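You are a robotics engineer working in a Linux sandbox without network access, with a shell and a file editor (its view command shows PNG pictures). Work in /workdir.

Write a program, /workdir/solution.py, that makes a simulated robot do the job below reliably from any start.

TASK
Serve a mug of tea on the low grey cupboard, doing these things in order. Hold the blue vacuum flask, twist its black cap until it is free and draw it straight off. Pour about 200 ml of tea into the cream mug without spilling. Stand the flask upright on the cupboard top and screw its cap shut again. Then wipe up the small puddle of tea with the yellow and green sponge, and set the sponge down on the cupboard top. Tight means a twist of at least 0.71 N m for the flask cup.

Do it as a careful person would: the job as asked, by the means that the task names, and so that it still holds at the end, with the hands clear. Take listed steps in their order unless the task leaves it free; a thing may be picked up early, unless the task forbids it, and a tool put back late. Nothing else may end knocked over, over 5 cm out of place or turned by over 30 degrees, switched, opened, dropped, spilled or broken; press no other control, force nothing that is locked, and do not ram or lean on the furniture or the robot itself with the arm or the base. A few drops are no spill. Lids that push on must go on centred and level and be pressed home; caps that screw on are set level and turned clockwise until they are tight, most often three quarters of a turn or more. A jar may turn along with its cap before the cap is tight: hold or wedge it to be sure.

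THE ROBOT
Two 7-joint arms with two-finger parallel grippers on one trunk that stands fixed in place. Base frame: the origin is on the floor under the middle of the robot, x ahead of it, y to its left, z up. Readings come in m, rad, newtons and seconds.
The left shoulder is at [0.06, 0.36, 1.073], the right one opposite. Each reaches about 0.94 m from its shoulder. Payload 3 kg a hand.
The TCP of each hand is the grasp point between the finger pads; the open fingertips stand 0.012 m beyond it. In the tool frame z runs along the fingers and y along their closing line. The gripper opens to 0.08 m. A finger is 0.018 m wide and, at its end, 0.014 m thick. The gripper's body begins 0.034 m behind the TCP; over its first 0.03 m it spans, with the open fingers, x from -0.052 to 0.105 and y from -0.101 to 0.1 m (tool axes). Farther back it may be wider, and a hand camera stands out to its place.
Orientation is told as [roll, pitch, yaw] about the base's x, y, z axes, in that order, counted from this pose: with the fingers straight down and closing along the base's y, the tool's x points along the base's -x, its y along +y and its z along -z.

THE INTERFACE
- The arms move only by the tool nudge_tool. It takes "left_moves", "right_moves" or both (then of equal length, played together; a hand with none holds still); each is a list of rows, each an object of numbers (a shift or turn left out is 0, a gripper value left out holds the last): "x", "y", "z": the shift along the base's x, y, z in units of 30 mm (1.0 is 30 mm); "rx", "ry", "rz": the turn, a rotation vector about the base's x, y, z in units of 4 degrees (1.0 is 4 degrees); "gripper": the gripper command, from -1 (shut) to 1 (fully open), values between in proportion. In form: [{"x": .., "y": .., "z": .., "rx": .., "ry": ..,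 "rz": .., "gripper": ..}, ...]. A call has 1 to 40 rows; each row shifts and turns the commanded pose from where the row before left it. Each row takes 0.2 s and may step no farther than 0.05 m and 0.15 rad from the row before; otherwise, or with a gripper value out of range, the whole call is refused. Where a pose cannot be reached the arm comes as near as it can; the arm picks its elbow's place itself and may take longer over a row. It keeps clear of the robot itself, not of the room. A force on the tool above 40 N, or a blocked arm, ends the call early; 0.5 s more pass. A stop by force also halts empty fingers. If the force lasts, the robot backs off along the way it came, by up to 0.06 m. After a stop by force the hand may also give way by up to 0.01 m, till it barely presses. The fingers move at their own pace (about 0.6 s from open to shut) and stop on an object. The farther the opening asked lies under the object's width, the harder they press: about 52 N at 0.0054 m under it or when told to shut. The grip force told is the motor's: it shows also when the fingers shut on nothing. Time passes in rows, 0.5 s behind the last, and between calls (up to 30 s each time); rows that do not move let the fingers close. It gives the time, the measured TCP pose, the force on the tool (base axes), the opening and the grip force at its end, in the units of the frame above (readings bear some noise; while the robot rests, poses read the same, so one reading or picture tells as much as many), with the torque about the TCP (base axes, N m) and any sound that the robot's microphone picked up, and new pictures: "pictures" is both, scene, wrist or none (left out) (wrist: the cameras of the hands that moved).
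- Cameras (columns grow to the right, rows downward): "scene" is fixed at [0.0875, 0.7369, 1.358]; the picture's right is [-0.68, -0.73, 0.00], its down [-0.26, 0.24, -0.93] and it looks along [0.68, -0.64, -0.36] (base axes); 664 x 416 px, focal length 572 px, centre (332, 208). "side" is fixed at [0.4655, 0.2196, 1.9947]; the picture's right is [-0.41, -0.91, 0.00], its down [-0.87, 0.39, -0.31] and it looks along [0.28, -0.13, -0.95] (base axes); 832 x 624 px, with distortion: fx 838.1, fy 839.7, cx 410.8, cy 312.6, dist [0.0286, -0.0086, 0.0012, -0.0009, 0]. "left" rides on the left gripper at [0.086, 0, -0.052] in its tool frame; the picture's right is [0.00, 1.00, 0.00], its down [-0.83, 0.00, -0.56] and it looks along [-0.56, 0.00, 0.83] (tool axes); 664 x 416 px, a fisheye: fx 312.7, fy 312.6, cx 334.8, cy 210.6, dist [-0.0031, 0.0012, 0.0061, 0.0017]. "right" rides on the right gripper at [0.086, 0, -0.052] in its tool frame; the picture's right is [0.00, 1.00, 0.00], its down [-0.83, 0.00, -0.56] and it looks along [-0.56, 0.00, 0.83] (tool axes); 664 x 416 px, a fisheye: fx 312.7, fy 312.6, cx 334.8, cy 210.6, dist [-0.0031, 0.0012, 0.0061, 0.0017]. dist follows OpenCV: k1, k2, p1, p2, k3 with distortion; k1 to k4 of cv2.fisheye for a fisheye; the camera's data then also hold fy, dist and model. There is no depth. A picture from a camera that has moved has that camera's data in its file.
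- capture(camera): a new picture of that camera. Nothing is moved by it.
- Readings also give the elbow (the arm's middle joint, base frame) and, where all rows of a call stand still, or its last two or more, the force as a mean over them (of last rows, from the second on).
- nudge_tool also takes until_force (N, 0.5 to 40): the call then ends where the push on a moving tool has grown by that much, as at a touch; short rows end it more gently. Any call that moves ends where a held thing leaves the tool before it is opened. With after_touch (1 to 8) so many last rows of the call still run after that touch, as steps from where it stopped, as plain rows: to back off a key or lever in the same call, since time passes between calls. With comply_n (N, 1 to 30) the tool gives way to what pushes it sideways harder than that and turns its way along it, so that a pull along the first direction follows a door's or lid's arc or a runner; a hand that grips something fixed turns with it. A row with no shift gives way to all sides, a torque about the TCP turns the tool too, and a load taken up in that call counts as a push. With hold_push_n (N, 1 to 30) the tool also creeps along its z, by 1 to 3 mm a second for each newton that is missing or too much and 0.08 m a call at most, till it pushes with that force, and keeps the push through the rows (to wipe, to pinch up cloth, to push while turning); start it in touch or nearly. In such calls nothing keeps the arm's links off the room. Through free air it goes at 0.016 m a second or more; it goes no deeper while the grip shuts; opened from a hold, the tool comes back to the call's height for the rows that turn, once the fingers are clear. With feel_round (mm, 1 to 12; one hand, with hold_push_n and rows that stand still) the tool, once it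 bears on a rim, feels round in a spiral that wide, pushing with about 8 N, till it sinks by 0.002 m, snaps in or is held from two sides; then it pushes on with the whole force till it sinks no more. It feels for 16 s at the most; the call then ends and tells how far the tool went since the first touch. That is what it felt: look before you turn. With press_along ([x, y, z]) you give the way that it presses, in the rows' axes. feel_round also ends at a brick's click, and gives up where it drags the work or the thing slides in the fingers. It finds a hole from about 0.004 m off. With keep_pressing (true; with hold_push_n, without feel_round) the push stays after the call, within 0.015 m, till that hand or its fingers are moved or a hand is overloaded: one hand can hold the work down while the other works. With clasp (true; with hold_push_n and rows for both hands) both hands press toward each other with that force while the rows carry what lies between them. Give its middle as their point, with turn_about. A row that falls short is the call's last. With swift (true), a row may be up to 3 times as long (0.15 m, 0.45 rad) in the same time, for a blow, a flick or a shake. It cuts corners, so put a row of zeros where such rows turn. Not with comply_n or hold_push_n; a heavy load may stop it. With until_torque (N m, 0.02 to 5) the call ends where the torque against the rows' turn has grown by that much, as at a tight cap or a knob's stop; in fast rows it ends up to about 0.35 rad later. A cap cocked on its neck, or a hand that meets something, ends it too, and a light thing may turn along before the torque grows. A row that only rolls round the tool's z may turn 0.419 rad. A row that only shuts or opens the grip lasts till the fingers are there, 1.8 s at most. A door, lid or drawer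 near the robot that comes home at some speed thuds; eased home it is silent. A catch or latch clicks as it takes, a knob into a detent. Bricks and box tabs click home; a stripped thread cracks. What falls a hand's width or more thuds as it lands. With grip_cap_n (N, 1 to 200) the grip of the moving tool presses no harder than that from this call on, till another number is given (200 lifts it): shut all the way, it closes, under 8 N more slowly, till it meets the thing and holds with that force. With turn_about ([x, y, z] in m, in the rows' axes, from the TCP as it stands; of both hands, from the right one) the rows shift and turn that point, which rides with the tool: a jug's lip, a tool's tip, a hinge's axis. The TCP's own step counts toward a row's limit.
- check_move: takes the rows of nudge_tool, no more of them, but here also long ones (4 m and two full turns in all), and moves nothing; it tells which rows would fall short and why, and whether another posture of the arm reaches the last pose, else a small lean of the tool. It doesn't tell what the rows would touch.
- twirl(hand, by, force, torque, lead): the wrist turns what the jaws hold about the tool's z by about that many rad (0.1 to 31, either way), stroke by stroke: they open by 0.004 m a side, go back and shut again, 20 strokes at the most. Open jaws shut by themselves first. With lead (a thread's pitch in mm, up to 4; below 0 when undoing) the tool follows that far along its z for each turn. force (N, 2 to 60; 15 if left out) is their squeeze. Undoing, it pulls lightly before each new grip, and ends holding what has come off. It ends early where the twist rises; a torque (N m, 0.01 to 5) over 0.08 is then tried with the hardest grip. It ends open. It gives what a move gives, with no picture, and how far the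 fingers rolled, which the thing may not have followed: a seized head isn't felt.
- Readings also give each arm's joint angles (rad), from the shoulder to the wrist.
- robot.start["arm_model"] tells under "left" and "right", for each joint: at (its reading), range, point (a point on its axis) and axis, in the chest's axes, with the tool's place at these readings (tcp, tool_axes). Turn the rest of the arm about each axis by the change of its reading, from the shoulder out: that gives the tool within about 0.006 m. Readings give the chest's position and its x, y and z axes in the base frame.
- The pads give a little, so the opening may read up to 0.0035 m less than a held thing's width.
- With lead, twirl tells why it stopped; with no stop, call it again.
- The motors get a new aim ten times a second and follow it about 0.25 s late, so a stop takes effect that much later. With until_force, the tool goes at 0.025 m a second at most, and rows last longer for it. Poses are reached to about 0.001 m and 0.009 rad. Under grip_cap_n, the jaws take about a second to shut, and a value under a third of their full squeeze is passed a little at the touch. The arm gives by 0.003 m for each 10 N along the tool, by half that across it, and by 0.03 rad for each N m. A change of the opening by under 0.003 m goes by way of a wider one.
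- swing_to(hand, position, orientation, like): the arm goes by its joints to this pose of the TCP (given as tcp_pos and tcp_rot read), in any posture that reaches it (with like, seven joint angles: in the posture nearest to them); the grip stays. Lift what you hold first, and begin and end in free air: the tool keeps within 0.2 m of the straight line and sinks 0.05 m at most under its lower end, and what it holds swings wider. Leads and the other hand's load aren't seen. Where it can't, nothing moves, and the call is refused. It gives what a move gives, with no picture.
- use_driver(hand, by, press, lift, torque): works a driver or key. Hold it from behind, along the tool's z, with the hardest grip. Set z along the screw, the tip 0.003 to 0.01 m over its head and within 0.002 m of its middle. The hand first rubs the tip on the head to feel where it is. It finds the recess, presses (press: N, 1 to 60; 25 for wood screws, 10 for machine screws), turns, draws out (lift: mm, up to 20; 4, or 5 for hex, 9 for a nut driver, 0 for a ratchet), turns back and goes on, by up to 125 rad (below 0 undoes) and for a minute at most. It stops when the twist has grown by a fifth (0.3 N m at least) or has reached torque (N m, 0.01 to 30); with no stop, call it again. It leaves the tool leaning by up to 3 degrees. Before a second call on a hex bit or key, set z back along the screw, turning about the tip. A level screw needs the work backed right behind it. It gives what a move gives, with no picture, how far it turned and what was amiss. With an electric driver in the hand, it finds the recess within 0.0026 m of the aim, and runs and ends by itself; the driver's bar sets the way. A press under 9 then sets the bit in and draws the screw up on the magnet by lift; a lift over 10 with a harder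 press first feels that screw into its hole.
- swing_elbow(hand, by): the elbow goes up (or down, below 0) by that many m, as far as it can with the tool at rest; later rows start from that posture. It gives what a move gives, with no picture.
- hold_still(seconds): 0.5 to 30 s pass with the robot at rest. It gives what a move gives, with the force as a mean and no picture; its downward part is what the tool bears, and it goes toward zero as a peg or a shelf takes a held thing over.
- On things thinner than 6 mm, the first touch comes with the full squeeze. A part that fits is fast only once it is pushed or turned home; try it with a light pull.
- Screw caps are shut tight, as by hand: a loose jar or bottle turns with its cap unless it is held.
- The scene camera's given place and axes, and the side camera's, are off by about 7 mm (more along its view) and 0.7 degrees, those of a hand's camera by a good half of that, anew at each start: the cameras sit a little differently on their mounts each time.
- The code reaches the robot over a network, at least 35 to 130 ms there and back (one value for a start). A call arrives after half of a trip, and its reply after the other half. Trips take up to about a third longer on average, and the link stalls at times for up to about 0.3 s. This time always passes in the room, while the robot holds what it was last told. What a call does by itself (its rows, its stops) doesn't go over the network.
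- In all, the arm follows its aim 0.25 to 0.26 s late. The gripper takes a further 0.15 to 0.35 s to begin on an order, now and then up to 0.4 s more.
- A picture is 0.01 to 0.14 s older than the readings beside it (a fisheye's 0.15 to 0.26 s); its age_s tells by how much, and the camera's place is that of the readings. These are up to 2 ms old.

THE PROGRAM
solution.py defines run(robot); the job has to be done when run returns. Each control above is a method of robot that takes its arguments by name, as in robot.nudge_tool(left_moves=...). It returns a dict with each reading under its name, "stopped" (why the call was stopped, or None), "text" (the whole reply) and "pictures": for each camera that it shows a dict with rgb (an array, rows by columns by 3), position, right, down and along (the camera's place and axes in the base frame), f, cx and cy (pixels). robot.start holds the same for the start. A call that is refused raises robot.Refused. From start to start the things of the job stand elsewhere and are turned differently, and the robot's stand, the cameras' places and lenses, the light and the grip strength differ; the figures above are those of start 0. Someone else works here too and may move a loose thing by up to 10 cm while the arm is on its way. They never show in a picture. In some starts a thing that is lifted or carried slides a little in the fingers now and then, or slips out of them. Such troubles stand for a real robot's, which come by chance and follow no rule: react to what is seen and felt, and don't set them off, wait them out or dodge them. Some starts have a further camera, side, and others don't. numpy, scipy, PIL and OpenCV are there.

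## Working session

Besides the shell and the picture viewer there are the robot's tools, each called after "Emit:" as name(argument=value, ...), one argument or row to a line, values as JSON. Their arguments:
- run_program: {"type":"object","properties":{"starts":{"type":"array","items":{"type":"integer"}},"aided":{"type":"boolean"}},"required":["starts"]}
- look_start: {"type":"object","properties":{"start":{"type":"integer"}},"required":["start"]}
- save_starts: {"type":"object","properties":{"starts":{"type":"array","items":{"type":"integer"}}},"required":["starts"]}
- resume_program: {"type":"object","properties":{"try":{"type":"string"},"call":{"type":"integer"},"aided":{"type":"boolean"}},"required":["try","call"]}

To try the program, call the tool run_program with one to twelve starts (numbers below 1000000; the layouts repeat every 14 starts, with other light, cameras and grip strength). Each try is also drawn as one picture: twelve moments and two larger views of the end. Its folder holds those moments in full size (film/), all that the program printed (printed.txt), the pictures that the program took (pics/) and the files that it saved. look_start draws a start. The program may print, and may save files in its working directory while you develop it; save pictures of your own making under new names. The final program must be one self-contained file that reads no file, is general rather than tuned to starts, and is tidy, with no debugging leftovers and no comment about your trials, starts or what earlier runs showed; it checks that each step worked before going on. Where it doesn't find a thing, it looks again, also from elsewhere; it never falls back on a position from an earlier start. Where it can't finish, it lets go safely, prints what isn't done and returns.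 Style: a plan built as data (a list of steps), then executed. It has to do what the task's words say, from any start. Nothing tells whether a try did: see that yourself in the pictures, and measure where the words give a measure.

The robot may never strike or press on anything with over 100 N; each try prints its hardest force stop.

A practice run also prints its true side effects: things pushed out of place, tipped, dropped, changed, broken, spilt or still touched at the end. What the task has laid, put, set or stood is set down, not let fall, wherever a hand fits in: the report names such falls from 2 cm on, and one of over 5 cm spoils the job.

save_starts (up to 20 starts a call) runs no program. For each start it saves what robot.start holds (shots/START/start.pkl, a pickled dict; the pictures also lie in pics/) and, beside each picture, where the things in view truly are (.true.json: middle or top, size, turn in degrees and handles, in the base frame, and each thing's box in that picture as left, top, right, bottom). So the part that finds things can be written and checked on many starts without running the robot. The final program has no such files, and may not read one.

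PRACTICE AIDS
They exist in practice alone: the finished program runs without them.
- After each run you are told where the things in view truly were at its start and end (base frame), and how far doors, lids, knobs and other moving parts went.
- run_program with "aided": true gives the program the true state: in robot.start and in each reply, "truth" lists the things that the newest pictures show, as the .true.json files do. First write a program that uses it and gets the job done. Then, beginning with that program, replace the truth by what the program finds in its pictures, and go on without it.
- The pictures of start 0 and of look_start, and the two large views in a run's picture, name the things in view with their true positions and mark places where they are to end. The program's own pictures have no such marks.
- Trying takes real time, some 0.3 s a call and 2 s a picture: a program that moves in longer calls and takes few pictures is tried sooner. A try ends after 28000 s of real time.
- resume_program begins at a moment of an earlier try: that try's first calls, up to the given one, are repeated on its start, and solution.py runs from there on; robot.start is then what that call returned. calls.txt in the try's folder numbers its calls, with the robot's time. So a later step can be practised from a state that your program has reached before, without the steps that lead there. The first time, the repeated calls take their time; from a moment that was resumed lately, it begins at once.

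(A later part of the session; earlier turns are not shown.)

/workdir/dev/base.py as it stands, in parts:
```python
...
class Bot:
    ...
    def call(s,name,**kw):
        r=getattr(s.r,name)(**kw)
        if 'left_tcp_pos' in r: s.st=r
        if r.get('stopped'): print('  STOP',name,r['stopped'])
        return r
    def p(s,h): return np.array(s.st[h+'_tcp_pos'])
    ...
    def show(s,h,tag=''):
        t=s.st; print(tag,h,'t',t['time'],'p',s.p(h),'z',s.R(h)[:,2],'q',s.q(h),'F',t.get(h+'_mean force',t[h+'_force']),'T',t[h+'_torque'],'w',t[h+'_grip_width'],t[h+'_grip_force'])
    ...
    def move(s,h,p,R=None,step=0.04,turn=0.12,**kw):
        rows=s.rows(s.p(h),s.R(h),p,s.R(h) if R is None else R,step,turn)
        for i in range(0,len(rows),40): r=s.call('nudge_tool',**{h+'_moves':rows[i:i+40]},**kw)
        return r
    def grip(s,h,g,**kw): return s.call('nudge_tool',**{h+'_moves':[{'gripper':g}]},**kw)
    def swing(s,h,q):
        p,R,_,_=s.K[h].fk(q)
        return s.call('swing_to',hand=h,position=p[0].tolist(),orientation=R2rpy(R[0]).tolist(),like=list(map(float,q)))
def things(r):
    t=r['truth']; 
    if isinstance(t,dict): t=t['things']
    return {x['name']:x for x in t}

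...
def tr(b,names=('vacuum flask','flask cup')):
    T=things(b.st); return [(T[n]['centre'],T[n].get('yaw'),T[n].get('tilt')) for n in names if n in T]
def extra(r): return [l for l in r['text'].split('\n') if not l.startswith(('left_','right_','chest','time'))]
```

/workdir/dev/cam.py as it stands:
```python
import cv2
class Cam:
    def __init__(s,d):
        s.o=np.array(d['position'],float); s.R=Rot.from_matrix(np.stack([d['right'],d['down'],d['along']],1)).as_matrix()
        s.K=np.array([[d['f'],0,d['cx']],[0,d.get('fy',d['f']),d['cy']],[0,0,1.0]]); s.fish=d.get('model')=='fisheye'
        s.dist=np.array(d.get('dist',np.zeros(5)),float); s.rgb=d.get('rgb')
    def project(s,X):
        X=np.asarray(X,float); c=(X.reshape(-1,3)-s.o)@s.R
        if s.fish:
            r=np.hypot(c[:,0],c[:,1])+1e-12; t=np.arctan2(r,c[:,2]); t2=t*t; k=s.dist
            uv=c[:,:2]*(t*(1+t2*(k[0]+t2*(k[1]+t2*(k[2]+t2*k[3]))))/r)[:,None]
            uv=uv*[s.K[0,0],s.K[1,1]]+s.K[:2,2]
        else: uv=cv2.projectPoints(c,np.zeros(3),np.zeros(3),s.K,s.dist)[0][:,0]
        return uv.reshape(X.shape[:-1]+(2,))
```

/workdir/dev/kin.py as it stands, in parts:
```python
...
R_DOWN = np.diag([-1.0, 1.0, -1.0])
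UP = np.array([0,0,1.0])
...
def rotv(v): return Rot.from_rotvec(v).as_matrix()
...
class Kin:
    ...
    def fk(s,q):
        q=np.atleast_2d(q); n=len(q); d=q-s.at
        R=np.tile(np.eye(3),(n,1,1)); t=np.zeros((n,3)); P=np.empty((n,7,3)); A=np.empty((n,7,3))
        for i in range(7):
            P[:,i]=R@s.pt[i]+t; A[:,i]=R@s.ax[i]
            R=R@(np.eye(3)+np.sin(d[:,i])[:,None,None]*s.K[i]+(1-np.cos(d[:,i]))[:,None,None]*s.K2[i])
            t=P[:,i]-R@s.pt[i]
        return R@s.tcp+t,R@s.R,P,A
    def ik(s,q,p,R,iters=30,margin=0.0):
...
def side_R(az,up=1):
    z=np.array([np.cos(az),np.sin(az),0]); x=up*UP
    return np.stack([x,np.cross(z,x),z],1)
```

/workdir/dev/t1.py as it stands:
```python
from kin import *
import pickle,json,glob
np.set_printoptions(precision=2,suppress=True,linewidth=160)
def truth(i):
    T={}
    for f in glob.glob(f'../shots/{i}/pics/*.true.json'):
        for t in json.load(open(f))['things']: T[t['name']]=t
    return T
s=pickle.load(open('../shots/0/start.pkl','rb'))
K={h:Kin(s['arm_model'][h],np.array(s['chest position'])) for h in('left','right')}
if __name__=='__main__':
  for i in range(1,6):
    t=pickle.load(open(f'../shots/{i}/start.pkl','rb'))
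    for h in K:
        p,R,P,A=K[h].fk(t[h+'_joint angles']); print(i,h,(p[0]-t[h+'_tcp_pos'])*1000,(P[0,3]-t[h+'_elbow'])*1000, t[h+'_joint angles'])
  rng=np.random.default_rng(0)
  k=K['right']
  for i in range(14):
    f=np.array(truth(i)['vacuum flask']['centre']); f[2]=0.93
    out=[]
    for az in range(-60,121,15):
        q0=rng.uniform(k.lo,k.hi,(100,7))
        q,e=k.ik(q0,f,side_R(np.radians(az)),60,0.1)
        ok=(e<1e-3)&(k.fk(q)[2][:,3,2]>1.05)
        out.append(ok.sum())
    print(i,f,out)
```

Emit:
resume_program(
  try="003_start10",
  call=40,
  aided=true,
)

```text
start 10: the program ran to its end; ended at 416 s after 73 calls; force stops 0; side effects: flask is still touched; flask/cap is still touched; sponge was laid on the spill, not wiped over it; picture: runs/005_start10/film.png
truly, at the start (base frame, m): vacuum flask middle [0.656, -0.005, 0.926], turned 90.0 degrees; mug middle [0.815, -0.23, 0.847], turned -137.0 degrees; low cupboard top top [0.795, 0.05, 0.8], turned -90.0 degrees; sponge middle [0.883, 0.21, 0.816]; flask cup middle [0.656, -0.005, 1.032], turned 90.0 degrees
truly, at the end (base frame, m): vacuum flask middle [0.731, -0.208, 0.957], turned 101.0 degrees; mug middle [0.815, -0.23, 0.847], turned -137.0 degrees; low cupboard top top [0.795, 0.05, 0.8], turned -90.0 degrees; sponge middle [0.883, 0.21, 0.816]; flask cup middle [0.702, 0.15, 1.194], turned 162.0 degrees
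.11] [-0.13, -0.36, 0.0] 0.0717 [([0.686, -0.196, 0.969], 89.0, 60)] []
62 275.4 [0.0, -0.01, -7.11] [-0.14, -0.33, 0.01] 0.0717 [([0.685, -0.195, 0.969], 87.0, 62)] []
64 282.9 [0.02, 0.02, -7.11] [-0.14, -0.4, -0.02] 0.0717 [([0.683, -0.195, 0.969], 87.0, 64)] []
66 290.6 [0.02, 0.01, -7.11] [-0.16, -0.4, 0.01] 0.0717 [([0.682, -0.195, 0.967], 86.0, 66)] []
68 298.1 [0.04, -0.03, -7.1] [-0.16, -0.39, 0.01] 0.0717 [([0.681, -0.194, 0.967], 85.0, 68)] []
70 305.6 [-0.01, 0.09, -7.08] [-0.17, -0.39, 0.01] 0.0717 [([0.681, -0.194, 0.967], 84.0, 70)] []
72 313.2 [0.14, 0.03, -7.2] [-0.17, -0.34, -0.03] 0.0717 [([0.68, -0.194, 0.966], 83.0, 72)] []
74 320.7 [-0.02, 0.04, -7.16] [-0.13, -0.39, -0.02] 0.0717 [([0.68, -0.194, 0.966], 82.0, 74)] []
76 328.2 [-0.03, -0.02, -6.96] [-0.11, -0.43, -0.06] 0.0717 [([0.68, -0.194, 0.965], 81.0, 76)] []
78 335.9 [-0.07, 0.05, -7.02] [-0.18, -0.32, 0.0] 0.0717 [([0.679, -0.193, 0.965], 81.0, 78)] []
80 343.4 [0.1, -0.04, -7.09] [-0.14, -0.37, 0.0] 0.0717 [([0.68, -0.194, 0.963], 79.0, 80)] []
82 350.9 [0.05, 0.01, -6.99] [-0.12, -0.32, 0.01] 0.0717 [([0.679, -0.194, 0.963], 79.0, 82)] []
84 358.5 [0.03, 0.01, -6.32] [-0.14, -0.3, 0.03] 0.0717 [([0.68, -0.194, 0.961], 78.0, 84)] []
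86 366.0 [-0.01, -0.07, -5.71] [-0.1, -0.26, -0.04] 0.0717 [([0.68, -0.194, 0.959], 77.0, 86)] []
88 373.5 [-0.03, -0.1, -5.18] [-0.12, -0.2, 0.04] 0.0716 [([0.681, -0.193, 0.958], 76.0, 88)] []
90 381.0 [-0.01, 0.05, -4.42] [-0.09, -0.14, 0.02] 0.0716 [([0.681, -0.195, 0.957], 75.0, 90)] []
end right t 415.9 p [ 0.7294 -0.2161  0.9861] z [0.2589 0.9659 0.0067] q [-0.147  0.606  0.086  1.819  1.684  1.419 -2.423] F [0.02, 0.03, -4.32] T [-0.05, -0.01, 0.02] w 0.0716 41.4
{'vacuum flask': {'name': 'vacuum flask', 'centre': [0.731, -0.208, 0.957], 'size': [0.076, 0.076, 0.253], 'yaw': 101.0, 'tilt': 1, 'foot_top_z': [0.83, 1.084]}, 'mug': {'name': 'mug', 'centre': [0.815, -0.23, 0.847], 'size': [0.116, 0.078, 0.095], 'yaw': -137.0, 'tilt': 0, 'foot_top_z': [0.8, 0.895], 'handles': [[0.776, -0.267, 0.855]]}, 'low cupboard top': {'name': 'low cupboard top', 'top': [0.795, 0.05, 0.8], 'size': [0.79, 0.39], 'yaw': -90.0}, 'sponge': {'name': 'sponge', 'centre': [0.883, 0.21, 0.816], 'corners': [[0.865, 0.261, 0.803], [0.829, 0.213, 0.817], [0.901, 0.159, 0.829], [0.937, 0.207, 0.803]], 'top_z': 0.832}, 'flask cup': {'name': 'flask cup', 'centre': [0.702, 0.15, 1.194], 'size': [0.074, 0.072, 0.066], 'yaw': 162.0, 'tilt': 0, 'foot_top_z': [1.16, 1.227]}}
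```

```bash
cd /workdir; ls runs/005_start10/pics | grep png | tr '\n' ' '; head -14 runs/005_start10/printed.txt | cut -c1-170 | tail -11; python3 -c "
import cv2,numpy as np,glob
fs=sorted(glob.glob('runs/005_start10/pics/*side.png'))
fc=sorted(glob.glob('runs/005_start10/pics/*scene.png'))
a=cv2.imread(fs[-2])[100:520,300:832];b=cv2.imread(fs[-1])[100:520,300:832]
c=cv2.resize(cv2.imread(fc[-1])[60:270,220:486],(532,420),interpolation=cv2.INTER_CUBIC)
cv2.imwrite('z.png',np.hstack([a,b,c]))
"
```

```text
058_left.png 058_scene.png 097_side.png 098_scene.png 106_side.png 107_scene.png 115_side.png 116_scene.png 124_side.png 125_scene.png 133_side.png 134_scene.png 146_side.png 15 183.8 [-0.04, 0.06, -7.17] [-0.09, -0.11, 0.0] 0.0717 [([0.719, -0.205, 0.962], 100.0, 15)] []
30 192.2 [-0.03, -0.04, -6.99] [-0.12, -0.23, -0.01] 0.0717 [([0.71, -0.202, 0.973], 97.0, 30)] []
40 200.3 [0.11, -0.05, -7.21] [-0.13, -0.31, -0.02] 0.0717 [([0.707, -0.202, 0.976], 95.0, 40)] []
44 207.8 [0.02, 0.03, -7.06] [-0.15, -0.31, 0.02] 0.0717 [([0.702, -0.2, 0.974], 94.0, 44)] []
46 215.3 [0.13, 0.01, -7.06] [-0.14, -0.33, 0.0] 0.0717 [([0.699, -0.199, 0.974], 93.0, 46)] []
48 222.8 [0.02, -0.06, -7.1] [-0.15, -0.34, -0.01] 0.0717 [([0.697, -0.198, 0.974], 93.0, 48)] []
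50 230.3 [-0.09, -0.06, -7.03] [-0.19, -0.31, 0.01] 0.0717 [([0.696, -0.198, 0.974], 92.0, 50)] []
52 237.8 [0.09, 0.0, -7.12] [-0.17, -0.34, 0.0] 0.0717 [([0.693, -0.198, 0.973], 91.0, 52)] []
54 245.3 [-0.13, 0.06, -7.12] [-0.18, -0.34, 0.0] 0.0717 [([0.691, -0.197, 0.971], 91.0, 54)] []
56 252.8 [0.1, 0.05, -7.07] [-0.16, -0.33, -0.03] 0.0717 [([0.689, -0.196, 0.971], 90.0, 56)] []
58 260.3 [0.02, -0.01, -7.09] [-0.18, -0.37, 0.02] 0.0717 [([0.688, -0.196, 0.97], 89.0, 58)] []
```

View /workdir/z.png

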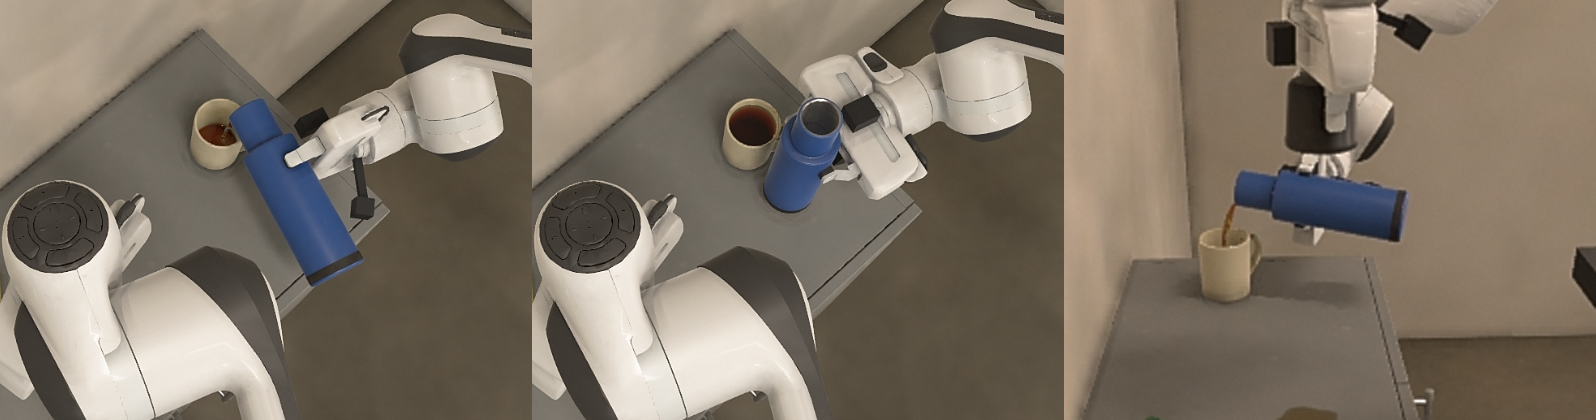

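```bash
cd /workdir/dev; cat > t5.py <<'E'
from t1 import *
exec(open('cam.py').read())
def ortho(c,z,x0,x1,y0,y1,res=0.002):
    xs=np.arange(x1,x0,-res); ys=np.arange(y1,y0,-res)
    G=np.stack(np.broadcast_arrays(xs[:,None],ys[None],z),-1); uv=c.project(G).astype(np.float32)
    return cv2.remap(c.rgb,uv[...,0],uv[...,1],cv2.INTER_LINEAR)
rows=[]
for i in (10,0,9,12):
    s=pickle.load(open(f'../shots/{i}/start.pkl','rb'))
    ims=[ortho(Cam(s['pictures'][n]),0.8,0.55,1.1,-0.45,0.55) for n in('left','right','side')]
    for im in ims:
        im[::50,:]=im[::50,:]*0.7; im[:,25::50]=im[:,25::50]*0.7
    rows.append(np.hstack(ims))
cv2.imwrite('../z.png',np.vstack(rows)[...,::-1])
E
python3 t5.py
```

```text
(no output)
```

View /workdir/z.png

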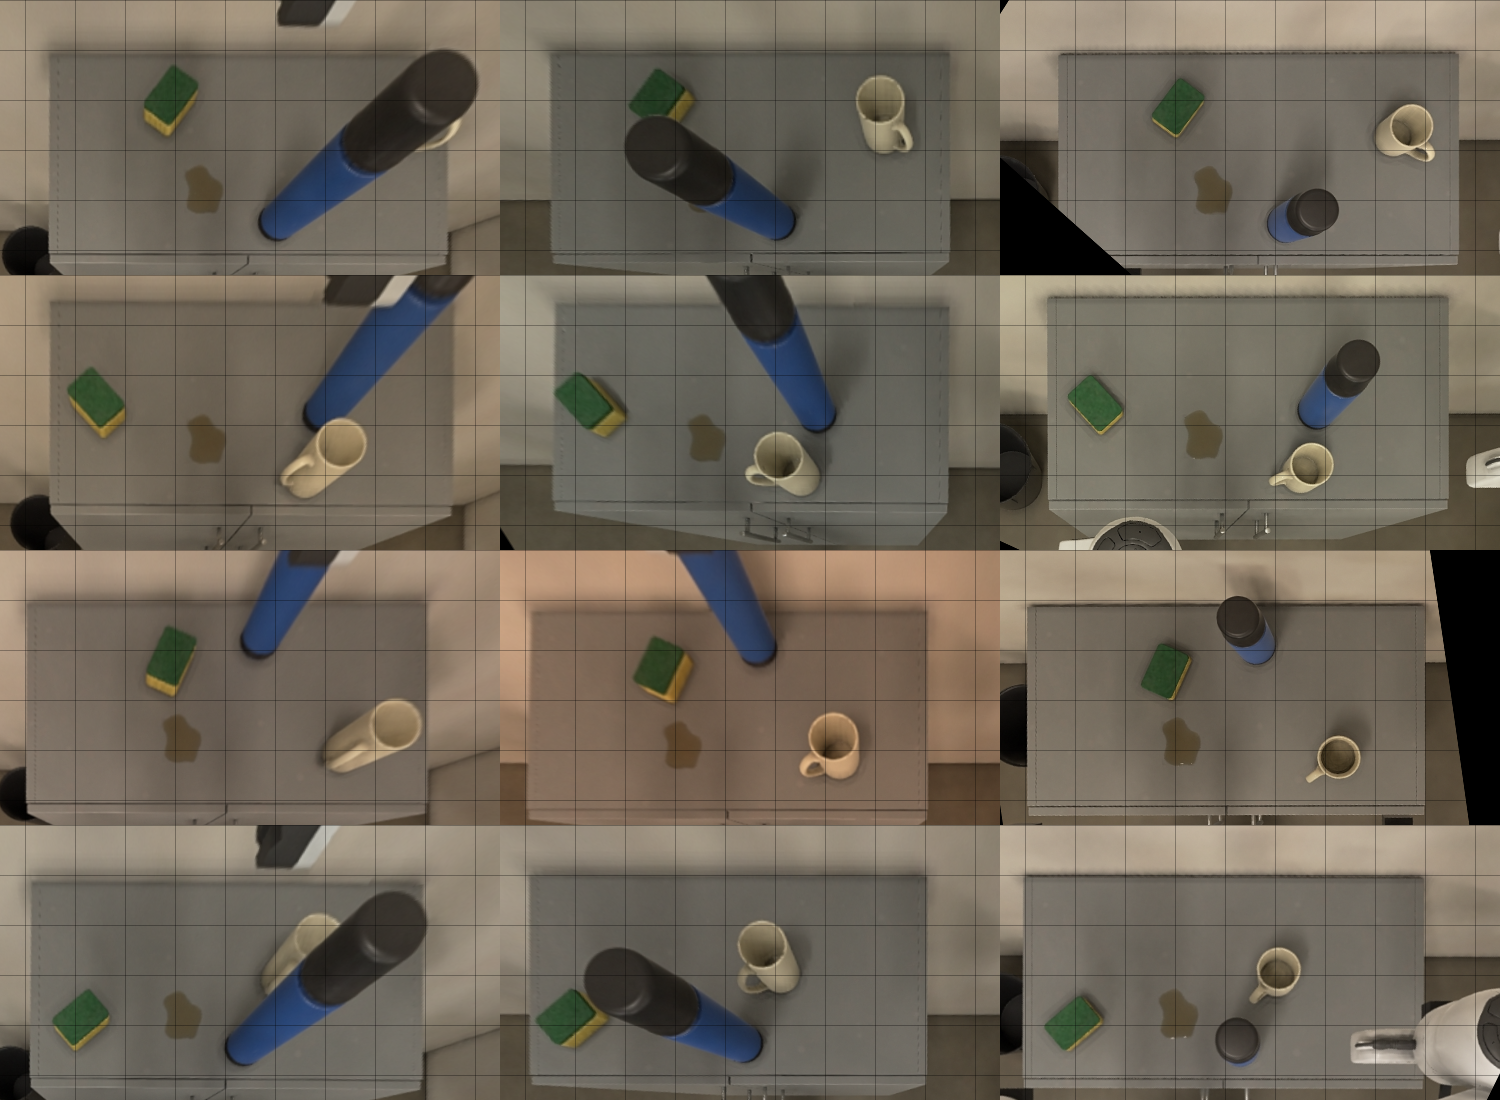

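```bash
cd /workdir/dev; cat > e4.py <<'E'
def run(robot):
    b=Bot(robot); T=things(robot.start); h='right'
    def sh(r,tag=''):
        t=b.st; print(tag,round(t['time'],1),'yaw',t['left_tcp_rot'][2],'p',b.p('left'),'F',t['left_force'],'T',t['left_torque'],'Tr',t['right_torque'],'Fr',t['right_force'],t['left_grip_width'],tr(b),extra(r))
    b.move(h,[0.6544,-0.011,0.986],step=0.02)
    r=b.move(h,[0.6544,-0.011,0.950],step=0.004,until_force=5); b.show(h,'down'); sh(r)
    b.call('hold_still',seconds=1); b.show(h)
    f=np.array(things(b.st)['vacuum flask']['centre']); c=np.array(things(b.st)['flask cup']['centre'])
    off=b.p('left')-c
    r=b.move('left',np.array([f[0],f[1],1.11])+off); sh(r,'above')
    r=b.move('left',np.array([f[0],f[1],1.025])+off,step=0.005,until_force=4); sh(r,'down')
    for i in range(4):
        r=b.call('twirl',hand='left',by=9,force=30,lead=4,torque=0.95); sh(r,'twirl')
        if r['stopped']: break
    r=b.grip('left',-1); sh(r,'grip')
    for i in range(4):
        r=b.call('nudge_tool',left_moves=[{'rz':-0.25}]*2); sh(r)
    r=b.call('nudge_tool',left_moves=[{'rz':0.25}]*2); sh(r)
    r=b.grip('left',1); sh(r,'open')
    b.move('left',b.p('left')+[0,0,0.07],step=0.02)
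    b.grip(h,1); b.move(h,b.p(h)-0.1*b.R(h)[:,2],step=0.01); b.show(h); print(tr(b))
    b.move(h,b.p(h)+[-0.05,-0.15,0.15])
    S=things(b.st)['sponge']; c=np.array(S['centre']); az=np.radians(-37)
    R=rotv(UP*az)@rotv(np.array([0,-1,0])*np.radians(22))@R_DOWN
    b.move('left',[0.78,0.25,1.1]); b.move('left',c+[0,0,0.006]-0.12*R[:,2],R,pictures='wrist'); b.show('left')
    b.move('left',c+[0,0,0.006],R,step=0.01,until_force=4,pictures='wrist'); b.show('left')
    b.grip('left',-1,grip_cap_n=12,pictures='wrist'); b.show('left')
    b.move('left',c+[0,0,0.05],R); b.show('left'); print(things(b.st)['sponge'])
    pud=np.array([0.72,0.143,0.87])
    b.move('left',pud+[0.0,0.07,0],R,pictures='both')
    b.move('left',pud+[0.0,0.07,-0.06],R,step=0.005,until_force=4,pictures='both'); b.show('left')
    r=b.call('nudge_tool',left_moves=[{'y':-0.25}]*12,hold_push_n=6,press_along=[0,0,-1],pictures='both'); b.show('left'); print(extra(r),things(b.st)['sponge'])
    b.move('left',b.p('left')+[0.03,0.12,0.10],pictures='both'); b.call('capture',camera='side')
E
cat kin.py model.py base.py e4.py > ../solution.py; tail -2 ../runs/005_start10/calls.txt
```

```text
112 415.9 s hold_still
113 415.9 s capture
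```

Emit:
resume_program(
  try="005_start10",
  call=112,
  aided=true,
)

```text
start 10: the program ran to its end; ended at 496 s after 27 calls; force stops 0; side effects: sponge is still touched; sponge was laid on the spill, not wiped over it; picture: runs/006_start10/film.png
truly, at the start (base frame, m): vacuum flask middle [0.656, -0.005, 0.926], turned 90.0 degrees; mug middle [0.815, -0.23, 0.847], turned -137.0 degrees; low cupboard top top [0.795, 0.05, 0.8], turned -90.0 degrees; sponge middle [0.883, 0.21, 0.816]; flask cup middle [0.656, -0.005, 1.032], turned 90.0 degrees
truly, at the end (base frame, m): vacuum flask middle [0.656, -0.003, 0.926], turned 102.0 degrees; mug middle [0.815, -0.23, 0.847], turned -137.0 degrees; low cupboard top top [0.795, 0.05, 0.8], turned -90.0 degrees; sponge middle [0.75, 0.244, 0.91]; flask cup middle [0.656, -0.003, 1.032], turned 163.0 degrees
truly, parts that move: left low cupboard door turns from 0 (shut) to 108 (open) degrees: 0 at the start, 0 to 0 on the way, 0 at the end
"left joints allow a turn about the tool's z of: [2.443, -3.491]"]
 463.0 yaw -1.921 p [ 0.6588 -0.0041  1.0405] F [-0.5, -1.2, 0.5] T [-0.03, -0.01, 0.81] Tr [-0.05, -0.02, -0.8] Fr [1.2, 0.7, -2.7] 0.0732 [([0.657, -0.004, 0.927], 100.0, 1), ([0.659, -0.004, 1.032], 161.0, 1)] ["left joints allow a turn about the tool's z of: [2.618, -3.491]"]
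open 464.1 yaw -1.939 p [ 0.6588 -0.0041  1.0405] F [0.5, 0.2, 0.2] T [0.02, 0.05, 0.04] Tr [0.0, 0.0, -0.02] Fr [-1.0, 0.5, -2.1] 0.0801 [([0.656, -0.003, 0.927], 101.0, 1), ([0.658, -0.004, 1.032], 163.0, 1)] ["left joints allow a turn about the tool's z of: [2.618, -3.491]"]
 right t 469.2 p [ 0.6285 -0.1079  0.9557] z [0.2569 0.9664 0.002 ] q [-0.054  0.461  0.197  2.15   1.868  1.309 -2.655] F [0.1, -0.5, -0.3] T [0.0, 0.02, 0.0] w 0.08 0.1
[([0.656, -0.003, 0.926], 102.0, 0), ([0.656, -0.003, 1.032], 163.0, 0)]
 left t 476.1 p [0.8465 0.2374 0.9334] z [ 0.3021 -0.2246 -0.9264] q [ 0.     0.778  0.175  1.386  0.115  0.653 -0.618] F [0.1, -1.1, -0.3] T [0.01, 0.0, -0.01] w 0.0801 0.0
 left t 481.5 p [0.8819 0.2099 0.8207] z [ 0.2984 -0.2234 -0.9279] q [ 0.066  1.133  0.155  1.044  0.084  0.641 -0.597] F [-0.6, 0.2, 0.4] T [0.02, -0.01, 0.03] w 0.0801 0.1
 left t 485.9 p [0.882 0.21  0.821] z [ 0.2999 -0.2245 -0.9272] q [ 0.066  1.133  0.155  1.045  0.084  0.637 -0.599] F [0.02, 0.1, 0.39] T [0.02, 0.01, -0.02] w 0.0396 7.7
 left t 486.9 p [0.8833 0.2101 0.865 ] z [ 0.2926 -0.2234 -0.9298] q [ 0.063  1.056  0.155  1.065  0.084  0.702 -0.583] F [-0.7, 1.2, -0.6] T [-0.01, -0.01, 0.0] w 0.0396 7.7
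{'name': 'sponge', 'centre': [0.884, 0.209, 0.86], 'corners': [[0.868, 0.26, 0.872], [0.831, 0.21, 0.847], [0.9, 0.159, 0.847], [0.937, 0.208, 0.847]], 'top_z': 0.876}
  STOP nudge_tool stopped in row 13 (left hand): the force on the tool changed by as much as was asked; the commanded pose now lies on the row's line, as far along as the tool got
 left t 491.9 p [0.7212 0.2135 0.8197] z [ 0.3012 -0.2227 -0.9272] q [-0.017  0.672  0.241  1.95   0.15   0.195 -0.639] F [0.5, 0.9, 2.0] T [-0.03, 0.01, 0.0] w 0.0396 7.8
 left t 494.9 p [0.7207 0.1246 0.8176] z [ 0.3045 -0.2214 -0.9264] q [ 0.201  0.719  0.15   1.859  0.124  0.206 -0.461] F [-0.6, 2.5, 5.3] T [0.1, -0.06, 0.02] w 0.0397 7.5
["left joints allow a turn about the tool's z of: [4.014, -3.142]"] {'name': 'sponge', 'centre': [0.721, 0.125, 0.816], 'corners': [[0.705, 0.175, 0.804], [0.668, 0.125, 0.829], [0.737, 0.074, 0.828], [0.774, 0.123, 0.803]], 'top_z': 0.833}
```

```bash
cd /workdir; head -18 runs/006_start10/printed.txt | cut -c1-330 | sed 's/"left joints allow[^"]*"//; s/"right joints allow[^"]*"//'; python3 -c "
import cv2,numpy as np,glob
fs=sorted(glob.glob('runs/006_start10/pics/*left.png'))
ims=[cv2.imread(f) for f in (fs[-7],fs[-5],fs[-1])]+[cv2.imread(sorted(glob.glob('runs/006_start10/pics/*side.png'))[-1])[200:616,50:714]]
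cv2.imwrite('z.png',np.vstack([np.hstack(ims[:2]),np.hstack(ims[2:])]))
"
```

```text
  STOP nudge_tool stopped in row 10 (right hand): the force on the tool changed by as much as was asked; the commanded pose now lies on the row's line, as far along as the tool got
down right t 421.4 p [ 0.655  -0.0116  0.9563] z [0.2569 0.9664 0.0037] q [ 0.07   0.571  0.267  1.97   1.977  1.159 -2.634] F [-0.2, -0.8, -3.4] T [-0.09, -0.02, 0.01] w 0.0715 40.9
 421.4 yaw 0.206 p [0.7014 0.1501 1.2   ] F [0.1, -0.4, -1.1] T [0.01, -0.02, -0.01] Tr [-0.09, -0.02, 0.01] Fr [-0.2, -0.8, -3.4] 0.0724 [([0.657, -0.003, 0.927], 101.0, 1), ([0.702, 0.15, 1.194], 162.0, 0)] [, "stopped in row 10 (right hand): the force on the to
 right t 423.0 p [ 0.655  -0.0116  0.9565] z [0.2588 0.9659 0.0046] q [ 0.07   0.571  0.265  1.97   1.979  1.159 -2.642] F [0.12, 0.17, -4.52] T [-0.02, 0.03, -0.01] w 0.0715 41.0
above 425.3 yaw 0.206 p [ 0.657  -0.0038  1.115 ] F [0.1, 0.4, -0.3] T [0.0, -0.03, 0.03] Tr [-0.03, 0.01, -0.03] Fr [-0.2, 0.4, -4.1] 0.0724 [([0.657, -0.003, 0.927], 101.0, 1), ([0.658, -0.004, 1.109], 162.0, 0)] []
  STOP nudge_tool stopped in row 17 (left hand): the force on the tool changed by as much as was asked; the commanded pose now lies on the row's line, as far along as the tool got
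down 429.2 yaw 0.206 p [ 0.6571 -0.0031  1.0427] F [-0.3, -0.5, 0.6] T [-0.11, 0.13, 0.0] Tr [0.12, -0.17, 0.04] Fr [-0.7, -0.2, -5.0] 0.0724 [([0.657, -0.003, 0.927], 101.0, 1), ([0.658, -0.003, 1.036], 162.0, 0)] [, "stopped in row 17 (left hand): the force on th
  STOP twirl the twist at the wrist rose to the torque asked for
twirl 456.8 yaw -1.84 p [ 0.6588 -0.0042  1.0405] F [-0.1, 0.7, 0.3] T [0.0, 0.0, 0.0] Tr [0.02, -0.05, 0.01] Fr [0.5, -0.3, -4.1] 0.0799 [([0.657, -0.003, 0.927], 101.0, 1), ([0.658, -0.004, 1.032], 166.0, 1)] ['fingers rolled: 6.178', 'strokes: 4', 'stopped: the twist at the wrist rose to the torque asked for']
grip 458.2 yaw -1.84 p [ 0.6585 -0.0042  1.0406] F [-1.5, 0.7, -0.5] T [-0.05, 0.01, 0.0] Tr [0.04, 0.01, -0.05] Fr [1.8, -1.3, -2.8] 0.0732 [([0.657, -0.003, 0.927], 101.0, 1), ([0.658, -0.004, 1.032], 166.0, 1)] []
 459.2 yaw -1.857 p [ 0.6586 -0.0041  1.0406] F [0.4, -1.4, 0.1] T [0.02, -0.02, 0.53] Tr [-0.02, -0.06, -0.5] Fr [0.9, 0.5, -2.4] 0.0732 [([0.657, -0.003, 0.927], 100.0, 1), ([0.659, -0.004, 1.032], 165.0, 1)] []
 460.1 yaw -1.873 p [ 0.6588 -0.0041  1.0406] F [-0.2, -0.6, 0.8] T [0.0, 0.03, 1.1] Tr [-0.02, -0.05, -1.06] Fr [0.3, 0.4, -3.2] 0.0732 [([0.657, -0.003, 0.927], 99.0, 1), ([0.659, -0.004, 1.032], 164.0, 1)] []
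 461.1 yaw -1.904 p [ 0.659  -0.0041  1.0406] F [-0.2, -0.8, 0.2] T [-0.02, -0.02, 1.37] Tr [-0.05, -0.02, -1.36] Fr [1.1, 0.1, -2.2] 0.0732 [([0.657, -0.003, 0.927], 99.0, 1), ([0.659, -0.004, 1.032], 162.0, 1)] []
 462.0 yaw -1.934 p [ 0.659  -0.0041  1.0405] F [-1.3, 0.5, 1.4] T [0.08, 0.02, 1.34] Tr [-0.11, 0.12, -1.34] Fr [2.0, 1.0, -2.5] 0.0732 [([0.657, -0.003, 0.927], 99.0, 1), ([0.659, -0.004, 1.032], 161.0, 1)] []
 463.0 yaw -1.921 p [ 0.6588 -0.0041  1.0405] F [-0.5, -1.2, 0.5] T [-0.03, -0.01, 0.81] Tr [-0.05, -0.02, -0.8] Fr [1.2, 0.7, -2.7] 0.0732 [([0.657, -0.004, 0.927], 100.0, 1), ([0.659, -0.004, 1.032], 161.0, 1)] []
open 464.1 yaw -1.939 p [ 0.6588 -0.0041  1.0405] F [0.5, 0.2, 0.2] T [0.02, 0.05, 0.04] Tr [0.0, 0.0, -0.02] Fr [-1.0, 0.5, -2.1] 0.0801 [([0.656, -0.003, 0.927], 101.0, 1), ([0.658, -0.004, 1.032], 163.0, 1)] []
 right t 469.2 p [ 0.6285 -0.1079  0.9557] z [0.2569 0.9664 0.002 ] q [-0.054  0.461  0.197  2.15   1.868  1.309 -2.655] F [0.1, -0.5, -0.3] T [0.0, 0.02, 0.0] w 0.08 0.1
[([0.656, -0.003, 0.926], 102.0, 0), ([0.656, -0.003, 1.032], 163.0, 0)]
```

View /workdir/z.png

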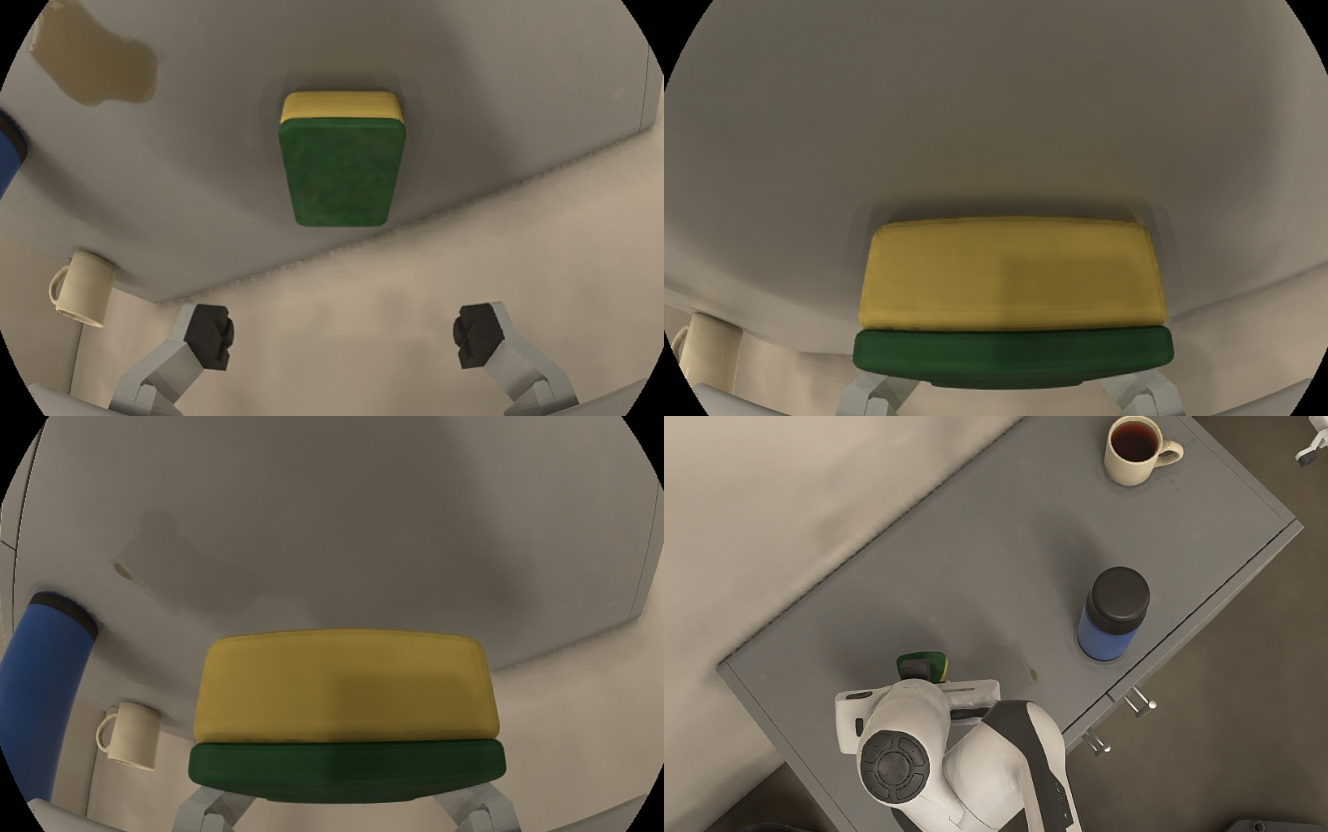

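```bash
cd /workdir/dev; cat > e5.py <<'E'
def run(robot):
    b=Bot(robot); T=things(robot.start); h='right'
    def sh(r,tag=''):
        t=b.st; print(tag,round(t['time'],1),'yaw',t['left_tcp_rot'][2],'T',t['left_torque'],'Tr',t['right_torque'],'Fr',t['right_force'],t['left_grip_width'],t['right_grip_width'],t['right_grip_force'],tr(b),[e for e in extra(r) if 'allow' not in e])
    f=np.array(T['vacuum flask']['centre']); f[2]=0.968
    k=b.K['right']; R=side_R(np.radians(75),-1); z=R[:,2]
    for seed in ([0.2,0.56,0.12,1.96,2.03,1.2,-2.63],[0.9,0.6,-0.6,2.0,2.2,1.4,-2.5],[-0.3,0.7,0.7,1.94,1.83,0.93,-2.7],[0.2,0.56,0.12,1.96,2.03,1.2,-2.63]):
        q,e=k.ik(seed,f-0.15*z+[0,0,0.1],R); q=q[0]
        r=b.swing(h,q); b.show(h); print('   want',q,k.fk(q)[0],extra(r))
    q,e=k.ik(q,f-0.08*z,R); q=q[0]; r=b.swing(h,q); b.show(h); print('   want',q,k.fk(q)[0],extra(r))
    b.move(h,f-0.06*z,R); b.move(h,f-0.06*z,R); b.show(h)
    for d in (0.01,0.006,0.004,0.003,0.002,0.001,0,-0.001):
        b.move(h,f-d*z,R,step=0.005); b.call('hold_still',seconds=1); print(d,(f-b.p(h))@z,b.st['right_mean force'],tr(b))
    b.grip(h,-1); b.show(h)
    f=np.array(things(b.st)['vacuum flask']['centre'])
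    b.move('left',[f[0],f[1],1.14],R_DOWN); b.move('left',[f[0],f[1],1.045],R_DOWN,step=0.01); r=b.grip('left',-1); sh(r)
    for i in range(8):
        r=b.call('nudge_tool',left_moves=[{'rz':0.5}]*2); sh(r)
    r=b.call('nudge_tool',left_moves=[{'rz':2,'z':0.003}]*8); sh(r)
    r=b.call('twirl',hand='left',by=-12,force=30,lead=-4); sh(r); b.show('left')
E
cat kin.py model.py base.py e5.py > ../solution.py
```

```text
(no output)
```

Emit:
run_program(
  starts=[24,38],
  aided=true,
)

```text
start 24: the program ran to its end; ended at 83 s after 37 calls; force stops 0; side effects: flask is still touched; flask/cap is still touched; sponge was laid on the spill, not wiped over it; picture: runs/007_start24/film.png
truly, at the start (base frame, m): vacuum flask middle [0.656, -0.005, 0.926], turned 90.0 degrees; mug middle [0.815, -0.23, 0.847], turned -137.0 degrees; low cupboard top top [0.795, 0.05, 0.8], turned -90.0 degrees; sponge middle [0.883, 0.21, 0.816]; flask cup middle [0.656, -0.005, 1.032], turned 90.0 degrees
truly, at the end (base frame, m): vacuum flask middle [0.657, -0.002, 0.926], turned 90.0 degrees; mug middle [0.815, -0.23, 0.847], turned -137.0 degrees; low cupboard top top [0.795, 0.05, 0.8], turned -90.0 degrees; sponge middle [0.883, 0.21, 0.816]; flask cup middle [0.658, -0.001, 1.041], turned 165.0 degrees
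.11, -0.22] [([0.657, -0.002, 0.927], 89.0, 0), ([0.657, -0.002, 1.032], 89.0, 0)]
 right t 36.2 p [ 0.6562 -0.0038  0.9673] z [0.2588 0.9659 0.0022] q [ 0.176  0.543  0.166  1.967  2.018  1.178 -2.616] F [-0.17, -0.91, 0.16] T [0.07, 0.02, 0.05] w 0.0729 50.8
 42.9 yaw 0.0 T [0.05, 0.0, 0.0] Tr [0.05, -0.02, -0.04] Fr [-1.1, 0.2, 0.6] 0.0732 0.0729 50.8 [([0.657, -0.002, 0.927], 89.0, 0), ([0.657, -0.002, 1.032], 89.0, 0)] []
 43.9 yaw 0.033 T [-0.07, 0.0, -1.03] Tr [0.01, 0.04, 0.98] Fr [2.0, 0.0, 0.6] 0.0732 0.0729 50.7 [([0.657, -0.002, 0.927], 91.0, 0), ([0.657, -0.002, 1.032], 91.0, 0)] []
 44.8 yaw 0.099 T [0.02, 0.0, -1.36] Tr [0.02, 0.07, 1.3] Fr [0.5, -1.6, 0.1] 0.0732 0.0729 50.9 [([0.657, -0.002, 0.927], 92.0, 0), ([0.657, -0.002, 1.032], 95.0, 0)] []
 45.8 yaw 0.173 T [0.01, 0.01, -1.2] Tr [0.03, 0.04, 1.26] Fr [1.5, -0.2, 1.3] 0.0732 0.0729 51.0 [([0.657, -0.002, 0.927], 92.0, 0), ([0.657, -0.001, 1.032], 99.0, 0)] []
 46.7 yaw 0.248 T [0.06, -0.02, -0.97] Tr [0.01, 0.08, 1.03] Fr [2.3, -0.3, -0.1] 0.0732 0.0729 50.9 [([0.657, -0.001, 0.927], 91.0, 0), ([0.657, -0.001, 1.032], 104.0, 0)] []
 47.6 yaw 0.325 T [-0.01, 0.04, -0.72] Tr [0.01, 0.11, 0.72] Fr [0.8, 1.4, -0.4] 0.0732 0.0729 51.5 [([0.657, -0.001, 0.927], 91.0, 0), ([0.657, -0.001, 1.032], 108.0, 0)] []
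 48.6 yaw 0.405 T [0.08, 0.07, -0.41] Tr [0.06, 0.09, 0.49] Fr [0.8, 1.5, -0.4] 0.0732 0.0729 50.5 [([0.657, -0.001, 0.927], 90.0, 0), ([0.657, -0.001, 1.032], 113.0, 0)] []
 49.5 yaw 0.487 T [0.02, 0.0, -0.16] Tr [0.03, 0.03, 0.18] Fr [1.8, 1.3, 0.4] 0.0732 0.0729 50.9 [([0.657, -0.001, 0.927], 90.0, 0), ([0.657, -0.001, 1.032], 117.0, 0)] []
 50.5 yaw 0.555 T [0.04, -0.01, -0.05] Tr [0.13, -0.02, 0.08] Fr [-0.1, 0.7, -0.5] 0.0732 0.0729 50.9 [([0.657, -0.001, 0.927], 90.0, 0), ([0.657, -0.001, 1.032], 121.0, 0)] []
 52.7 yaw 1.676 T [0.03, 0.01, -0.06] Tr [0.18, -0.1, 0.11] Fr [-2.1, 2.1, -0.5] 0.0732 0.0729 51.3 [([0.657, -0.001, 0.927], 90.0, 0), ([0.657, -0.001, 1.033], -175.0, 0)] []
  STOP twirl it has come off its thread and is still held
 82.7 yaw 1.325 T [0.0, 0.01, -0.02] Tr [0.04, -0.02, 0.0] Fr [-0.2, 0.0, -0.1] 0.0735 0.0729 50.7 [([0.657, -0.002, 0.926], 90.0, 0), ([0.658, -0.001, 1.041], 165.0, 0)] ['fingers rolled: -5.934', 'strokes: 3', 'stopped: it has come off its thread and is still held']
 left t 82.7 p [ 0.6576 -0.002   1.0532] z [-0.0097 -0.0017 -1.    ] q [ 0.754  0.51  -0.274  1.415  0.145  1.244  1.791] F [-0.1, 0.7, -0.7] T [0.0, 0.01, -0.02] w 0.0735 27.5

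start 38: the program ran to its end; ended at 98 s after 37 calls; force stops 0; side effects: flask is still touched; flask/cap is still touched; sponge was laid on the spill, not wiped over it; picture: runs/007_start38/film.png
truly, at the start (base frame, m): vacuum flask middle [0.656, -0.005, 0.926], turned 90.0 degrees; mug middle [0.815, -0.23, 0.847], turned -137.0 degrees; low cupboard top top [0.795, 0.05, 0.8], turned -90.0 degrees; sponge middle [0.883, 0.21, 0.816]; flask cup middle [0.656, -0.005, 1.032], turned 90.0 degrees
truly, at the end (base frame, m): vacuum flask middle [0.657, -0.002, 0.926], turned 88.0 degrees; mug middle [0.815, -0.23, 0.847], turned -137.0 degrees; low cupboard top top [0.795, 0.05, 0.8], turned -90.0 degrees; sponge middle [0.883, 0.21, 0.816]; flask cup middle [0.656, -0.002, 1.042], turned -16.0 degrees
.926], 88.0, 0), ([0.656, -0.002, 1.032], 88.0, 0)]
 right t 37.1 p [ 0.6557 -0.0035  0.9684] z [0.2559 0.9667 0.0007] q [ 0.185  0.539  0.155  1.967  2.016  1.182 -2.623] F [-0.32, -0.14, -0.26] T [-0.01, -0.03, 0.0] w 0.0727 46.6
 43.4 yaw 0.002 T [-0.01, -0.01, -0.03] Tr [0.05, 0.07, 0.01] Fr [-1.1, -2.1, 0.9] 0.0732 0.0727 46.9 [([0.656, -0.003, 0.927], 88.0, 0), ([0.656, -0.003, 1.032], 88.0, 0)] []
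 44.4 yaw 0.033 T [-0.08, -0.01, -1.08] Tr [-0.01, -0.01, 1.0] Fr [0.0, -4.0, 1.0] 0.0732 0.0727 47.5 [([0.656, -0.003, 0.927], 90.0, 0), ([0.656, -0.003, 1.032], 90.0, 0)] []
 45.4 yaw 0.096 T [-0.05, 0.04, -1.26] Tr [-0.03, 0.01, 1.26] Fr [-0.2, -3.3, 0.8] 0.0732 0.0727 46.7 [([0.656, -0.003, 0.927], 91.0, 0), ([0.656, -0.003, 1.032], 94.0, 0)] []
 46.3 yaw 0.169 T [-0.01, 0.05, -1.26] Tr [0.02, -0.01, 1.3] Fr [0.2, -3.8, 0.0] 0.0732 0.0727 46.7 [([0.656, -0.003, 0.927], 91.0, 0), ([0.656, -0.003, 1.032], 98.0, 0)] []
 47.3 yaw 0.246 T [-0.02, -0.01, -0.97] Tr [-0.03, 0.04, 0.99] Fr [0.7, -4.4, 0.1] 0.0732 0.0727 46.9 [([0.656, -0.003, 0.927], 90.0, 0), ([0.656, -0.003, 1.032], 102.0, 0)] []
 48.2 yaw 0.328 T [-0.03, 0.02, -0.7] Tr [-0.03, 0.0, 0.78] Fr [0.1, -2.5, 0.1] 0.0732 0.0727 46.8 [([0.656, -0.003, 0.927], 90.0, 0), ([0.656, -0.003, 1.032], 107.0, 0)] []
 49.2 yaw 0.408 T [-0.07, -0.01, -0.4] Tr [-0.06, -0.03, 0.44] Fr [-0.1, -2.6, 0.6] 0.0732 0.0727 47.1 [([0.656, -0.003, 0.927], 89.0, 0), ([0.656, -0.003, 1.032], 112.0, 0)] []
 50.2 yaw 0.483 T [0.02, -0.03, -0.15] Tr [-0.06, -0.07, 0.2] Fr [-0.3, -3.0, 0.3] 0.0732 0.0727 47.1 [([0.656, -0.003, 0.927], 89.0, 0), ([0.656, -0.003, 1.032], 116.0, 0)] []
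 51.1 yaw 0.559 T [-0.03, 0.03, -0.08] Tr [-0.11, -0.06, 0.1] Fr [-1.1, -2.3, 1.2] 0.0732 0.0727 47.2 [([0.656, -0.003, 0.927], 88.0, 0), ([0.656, -0.003, 1.032], 120.0, 0)] []
 53.4 yaw 1.681 T [0.05, 0.0, -0.08] Tr [0.03, -0.13, 0.08] Fr [-1.7, -1.3, 1.2] 0.0732 0.0727 47.2 [([0.656, -0.002, 0.927], 88.0, 0), ([0.656, -0.002, 1.033], -176.0, 0)] []
  STOP twirl it has come off its thread and is still held
 97.5 yaw 1.325 T [-0.04, 0.03, -0.02] Tr [0.0, 0.0, -0.01] Fr [1.4, -1.1, 0.2] 0.0732 0.0727 47.3 [([0.657, -0.002, 0.926], 88.0, 0), ([0.656, -0.002, 1.042], -16.0, 0)] ['fingers rolled: -9.076', 'strokes: 4', 'stopped: it has come off its thread and is still held']
 left t 97.5 p [ 0.6559 -0.0023  1.0552] z [-0.0058  0.0056 -1.    ] q [ 0.719  0.499 -0.223  1.419  0.112  1.244  1.81 ] F [-0.6, -0.2, -1.1] T [-0.04, 0.03, -0.02] w 0.0732 27.7
```

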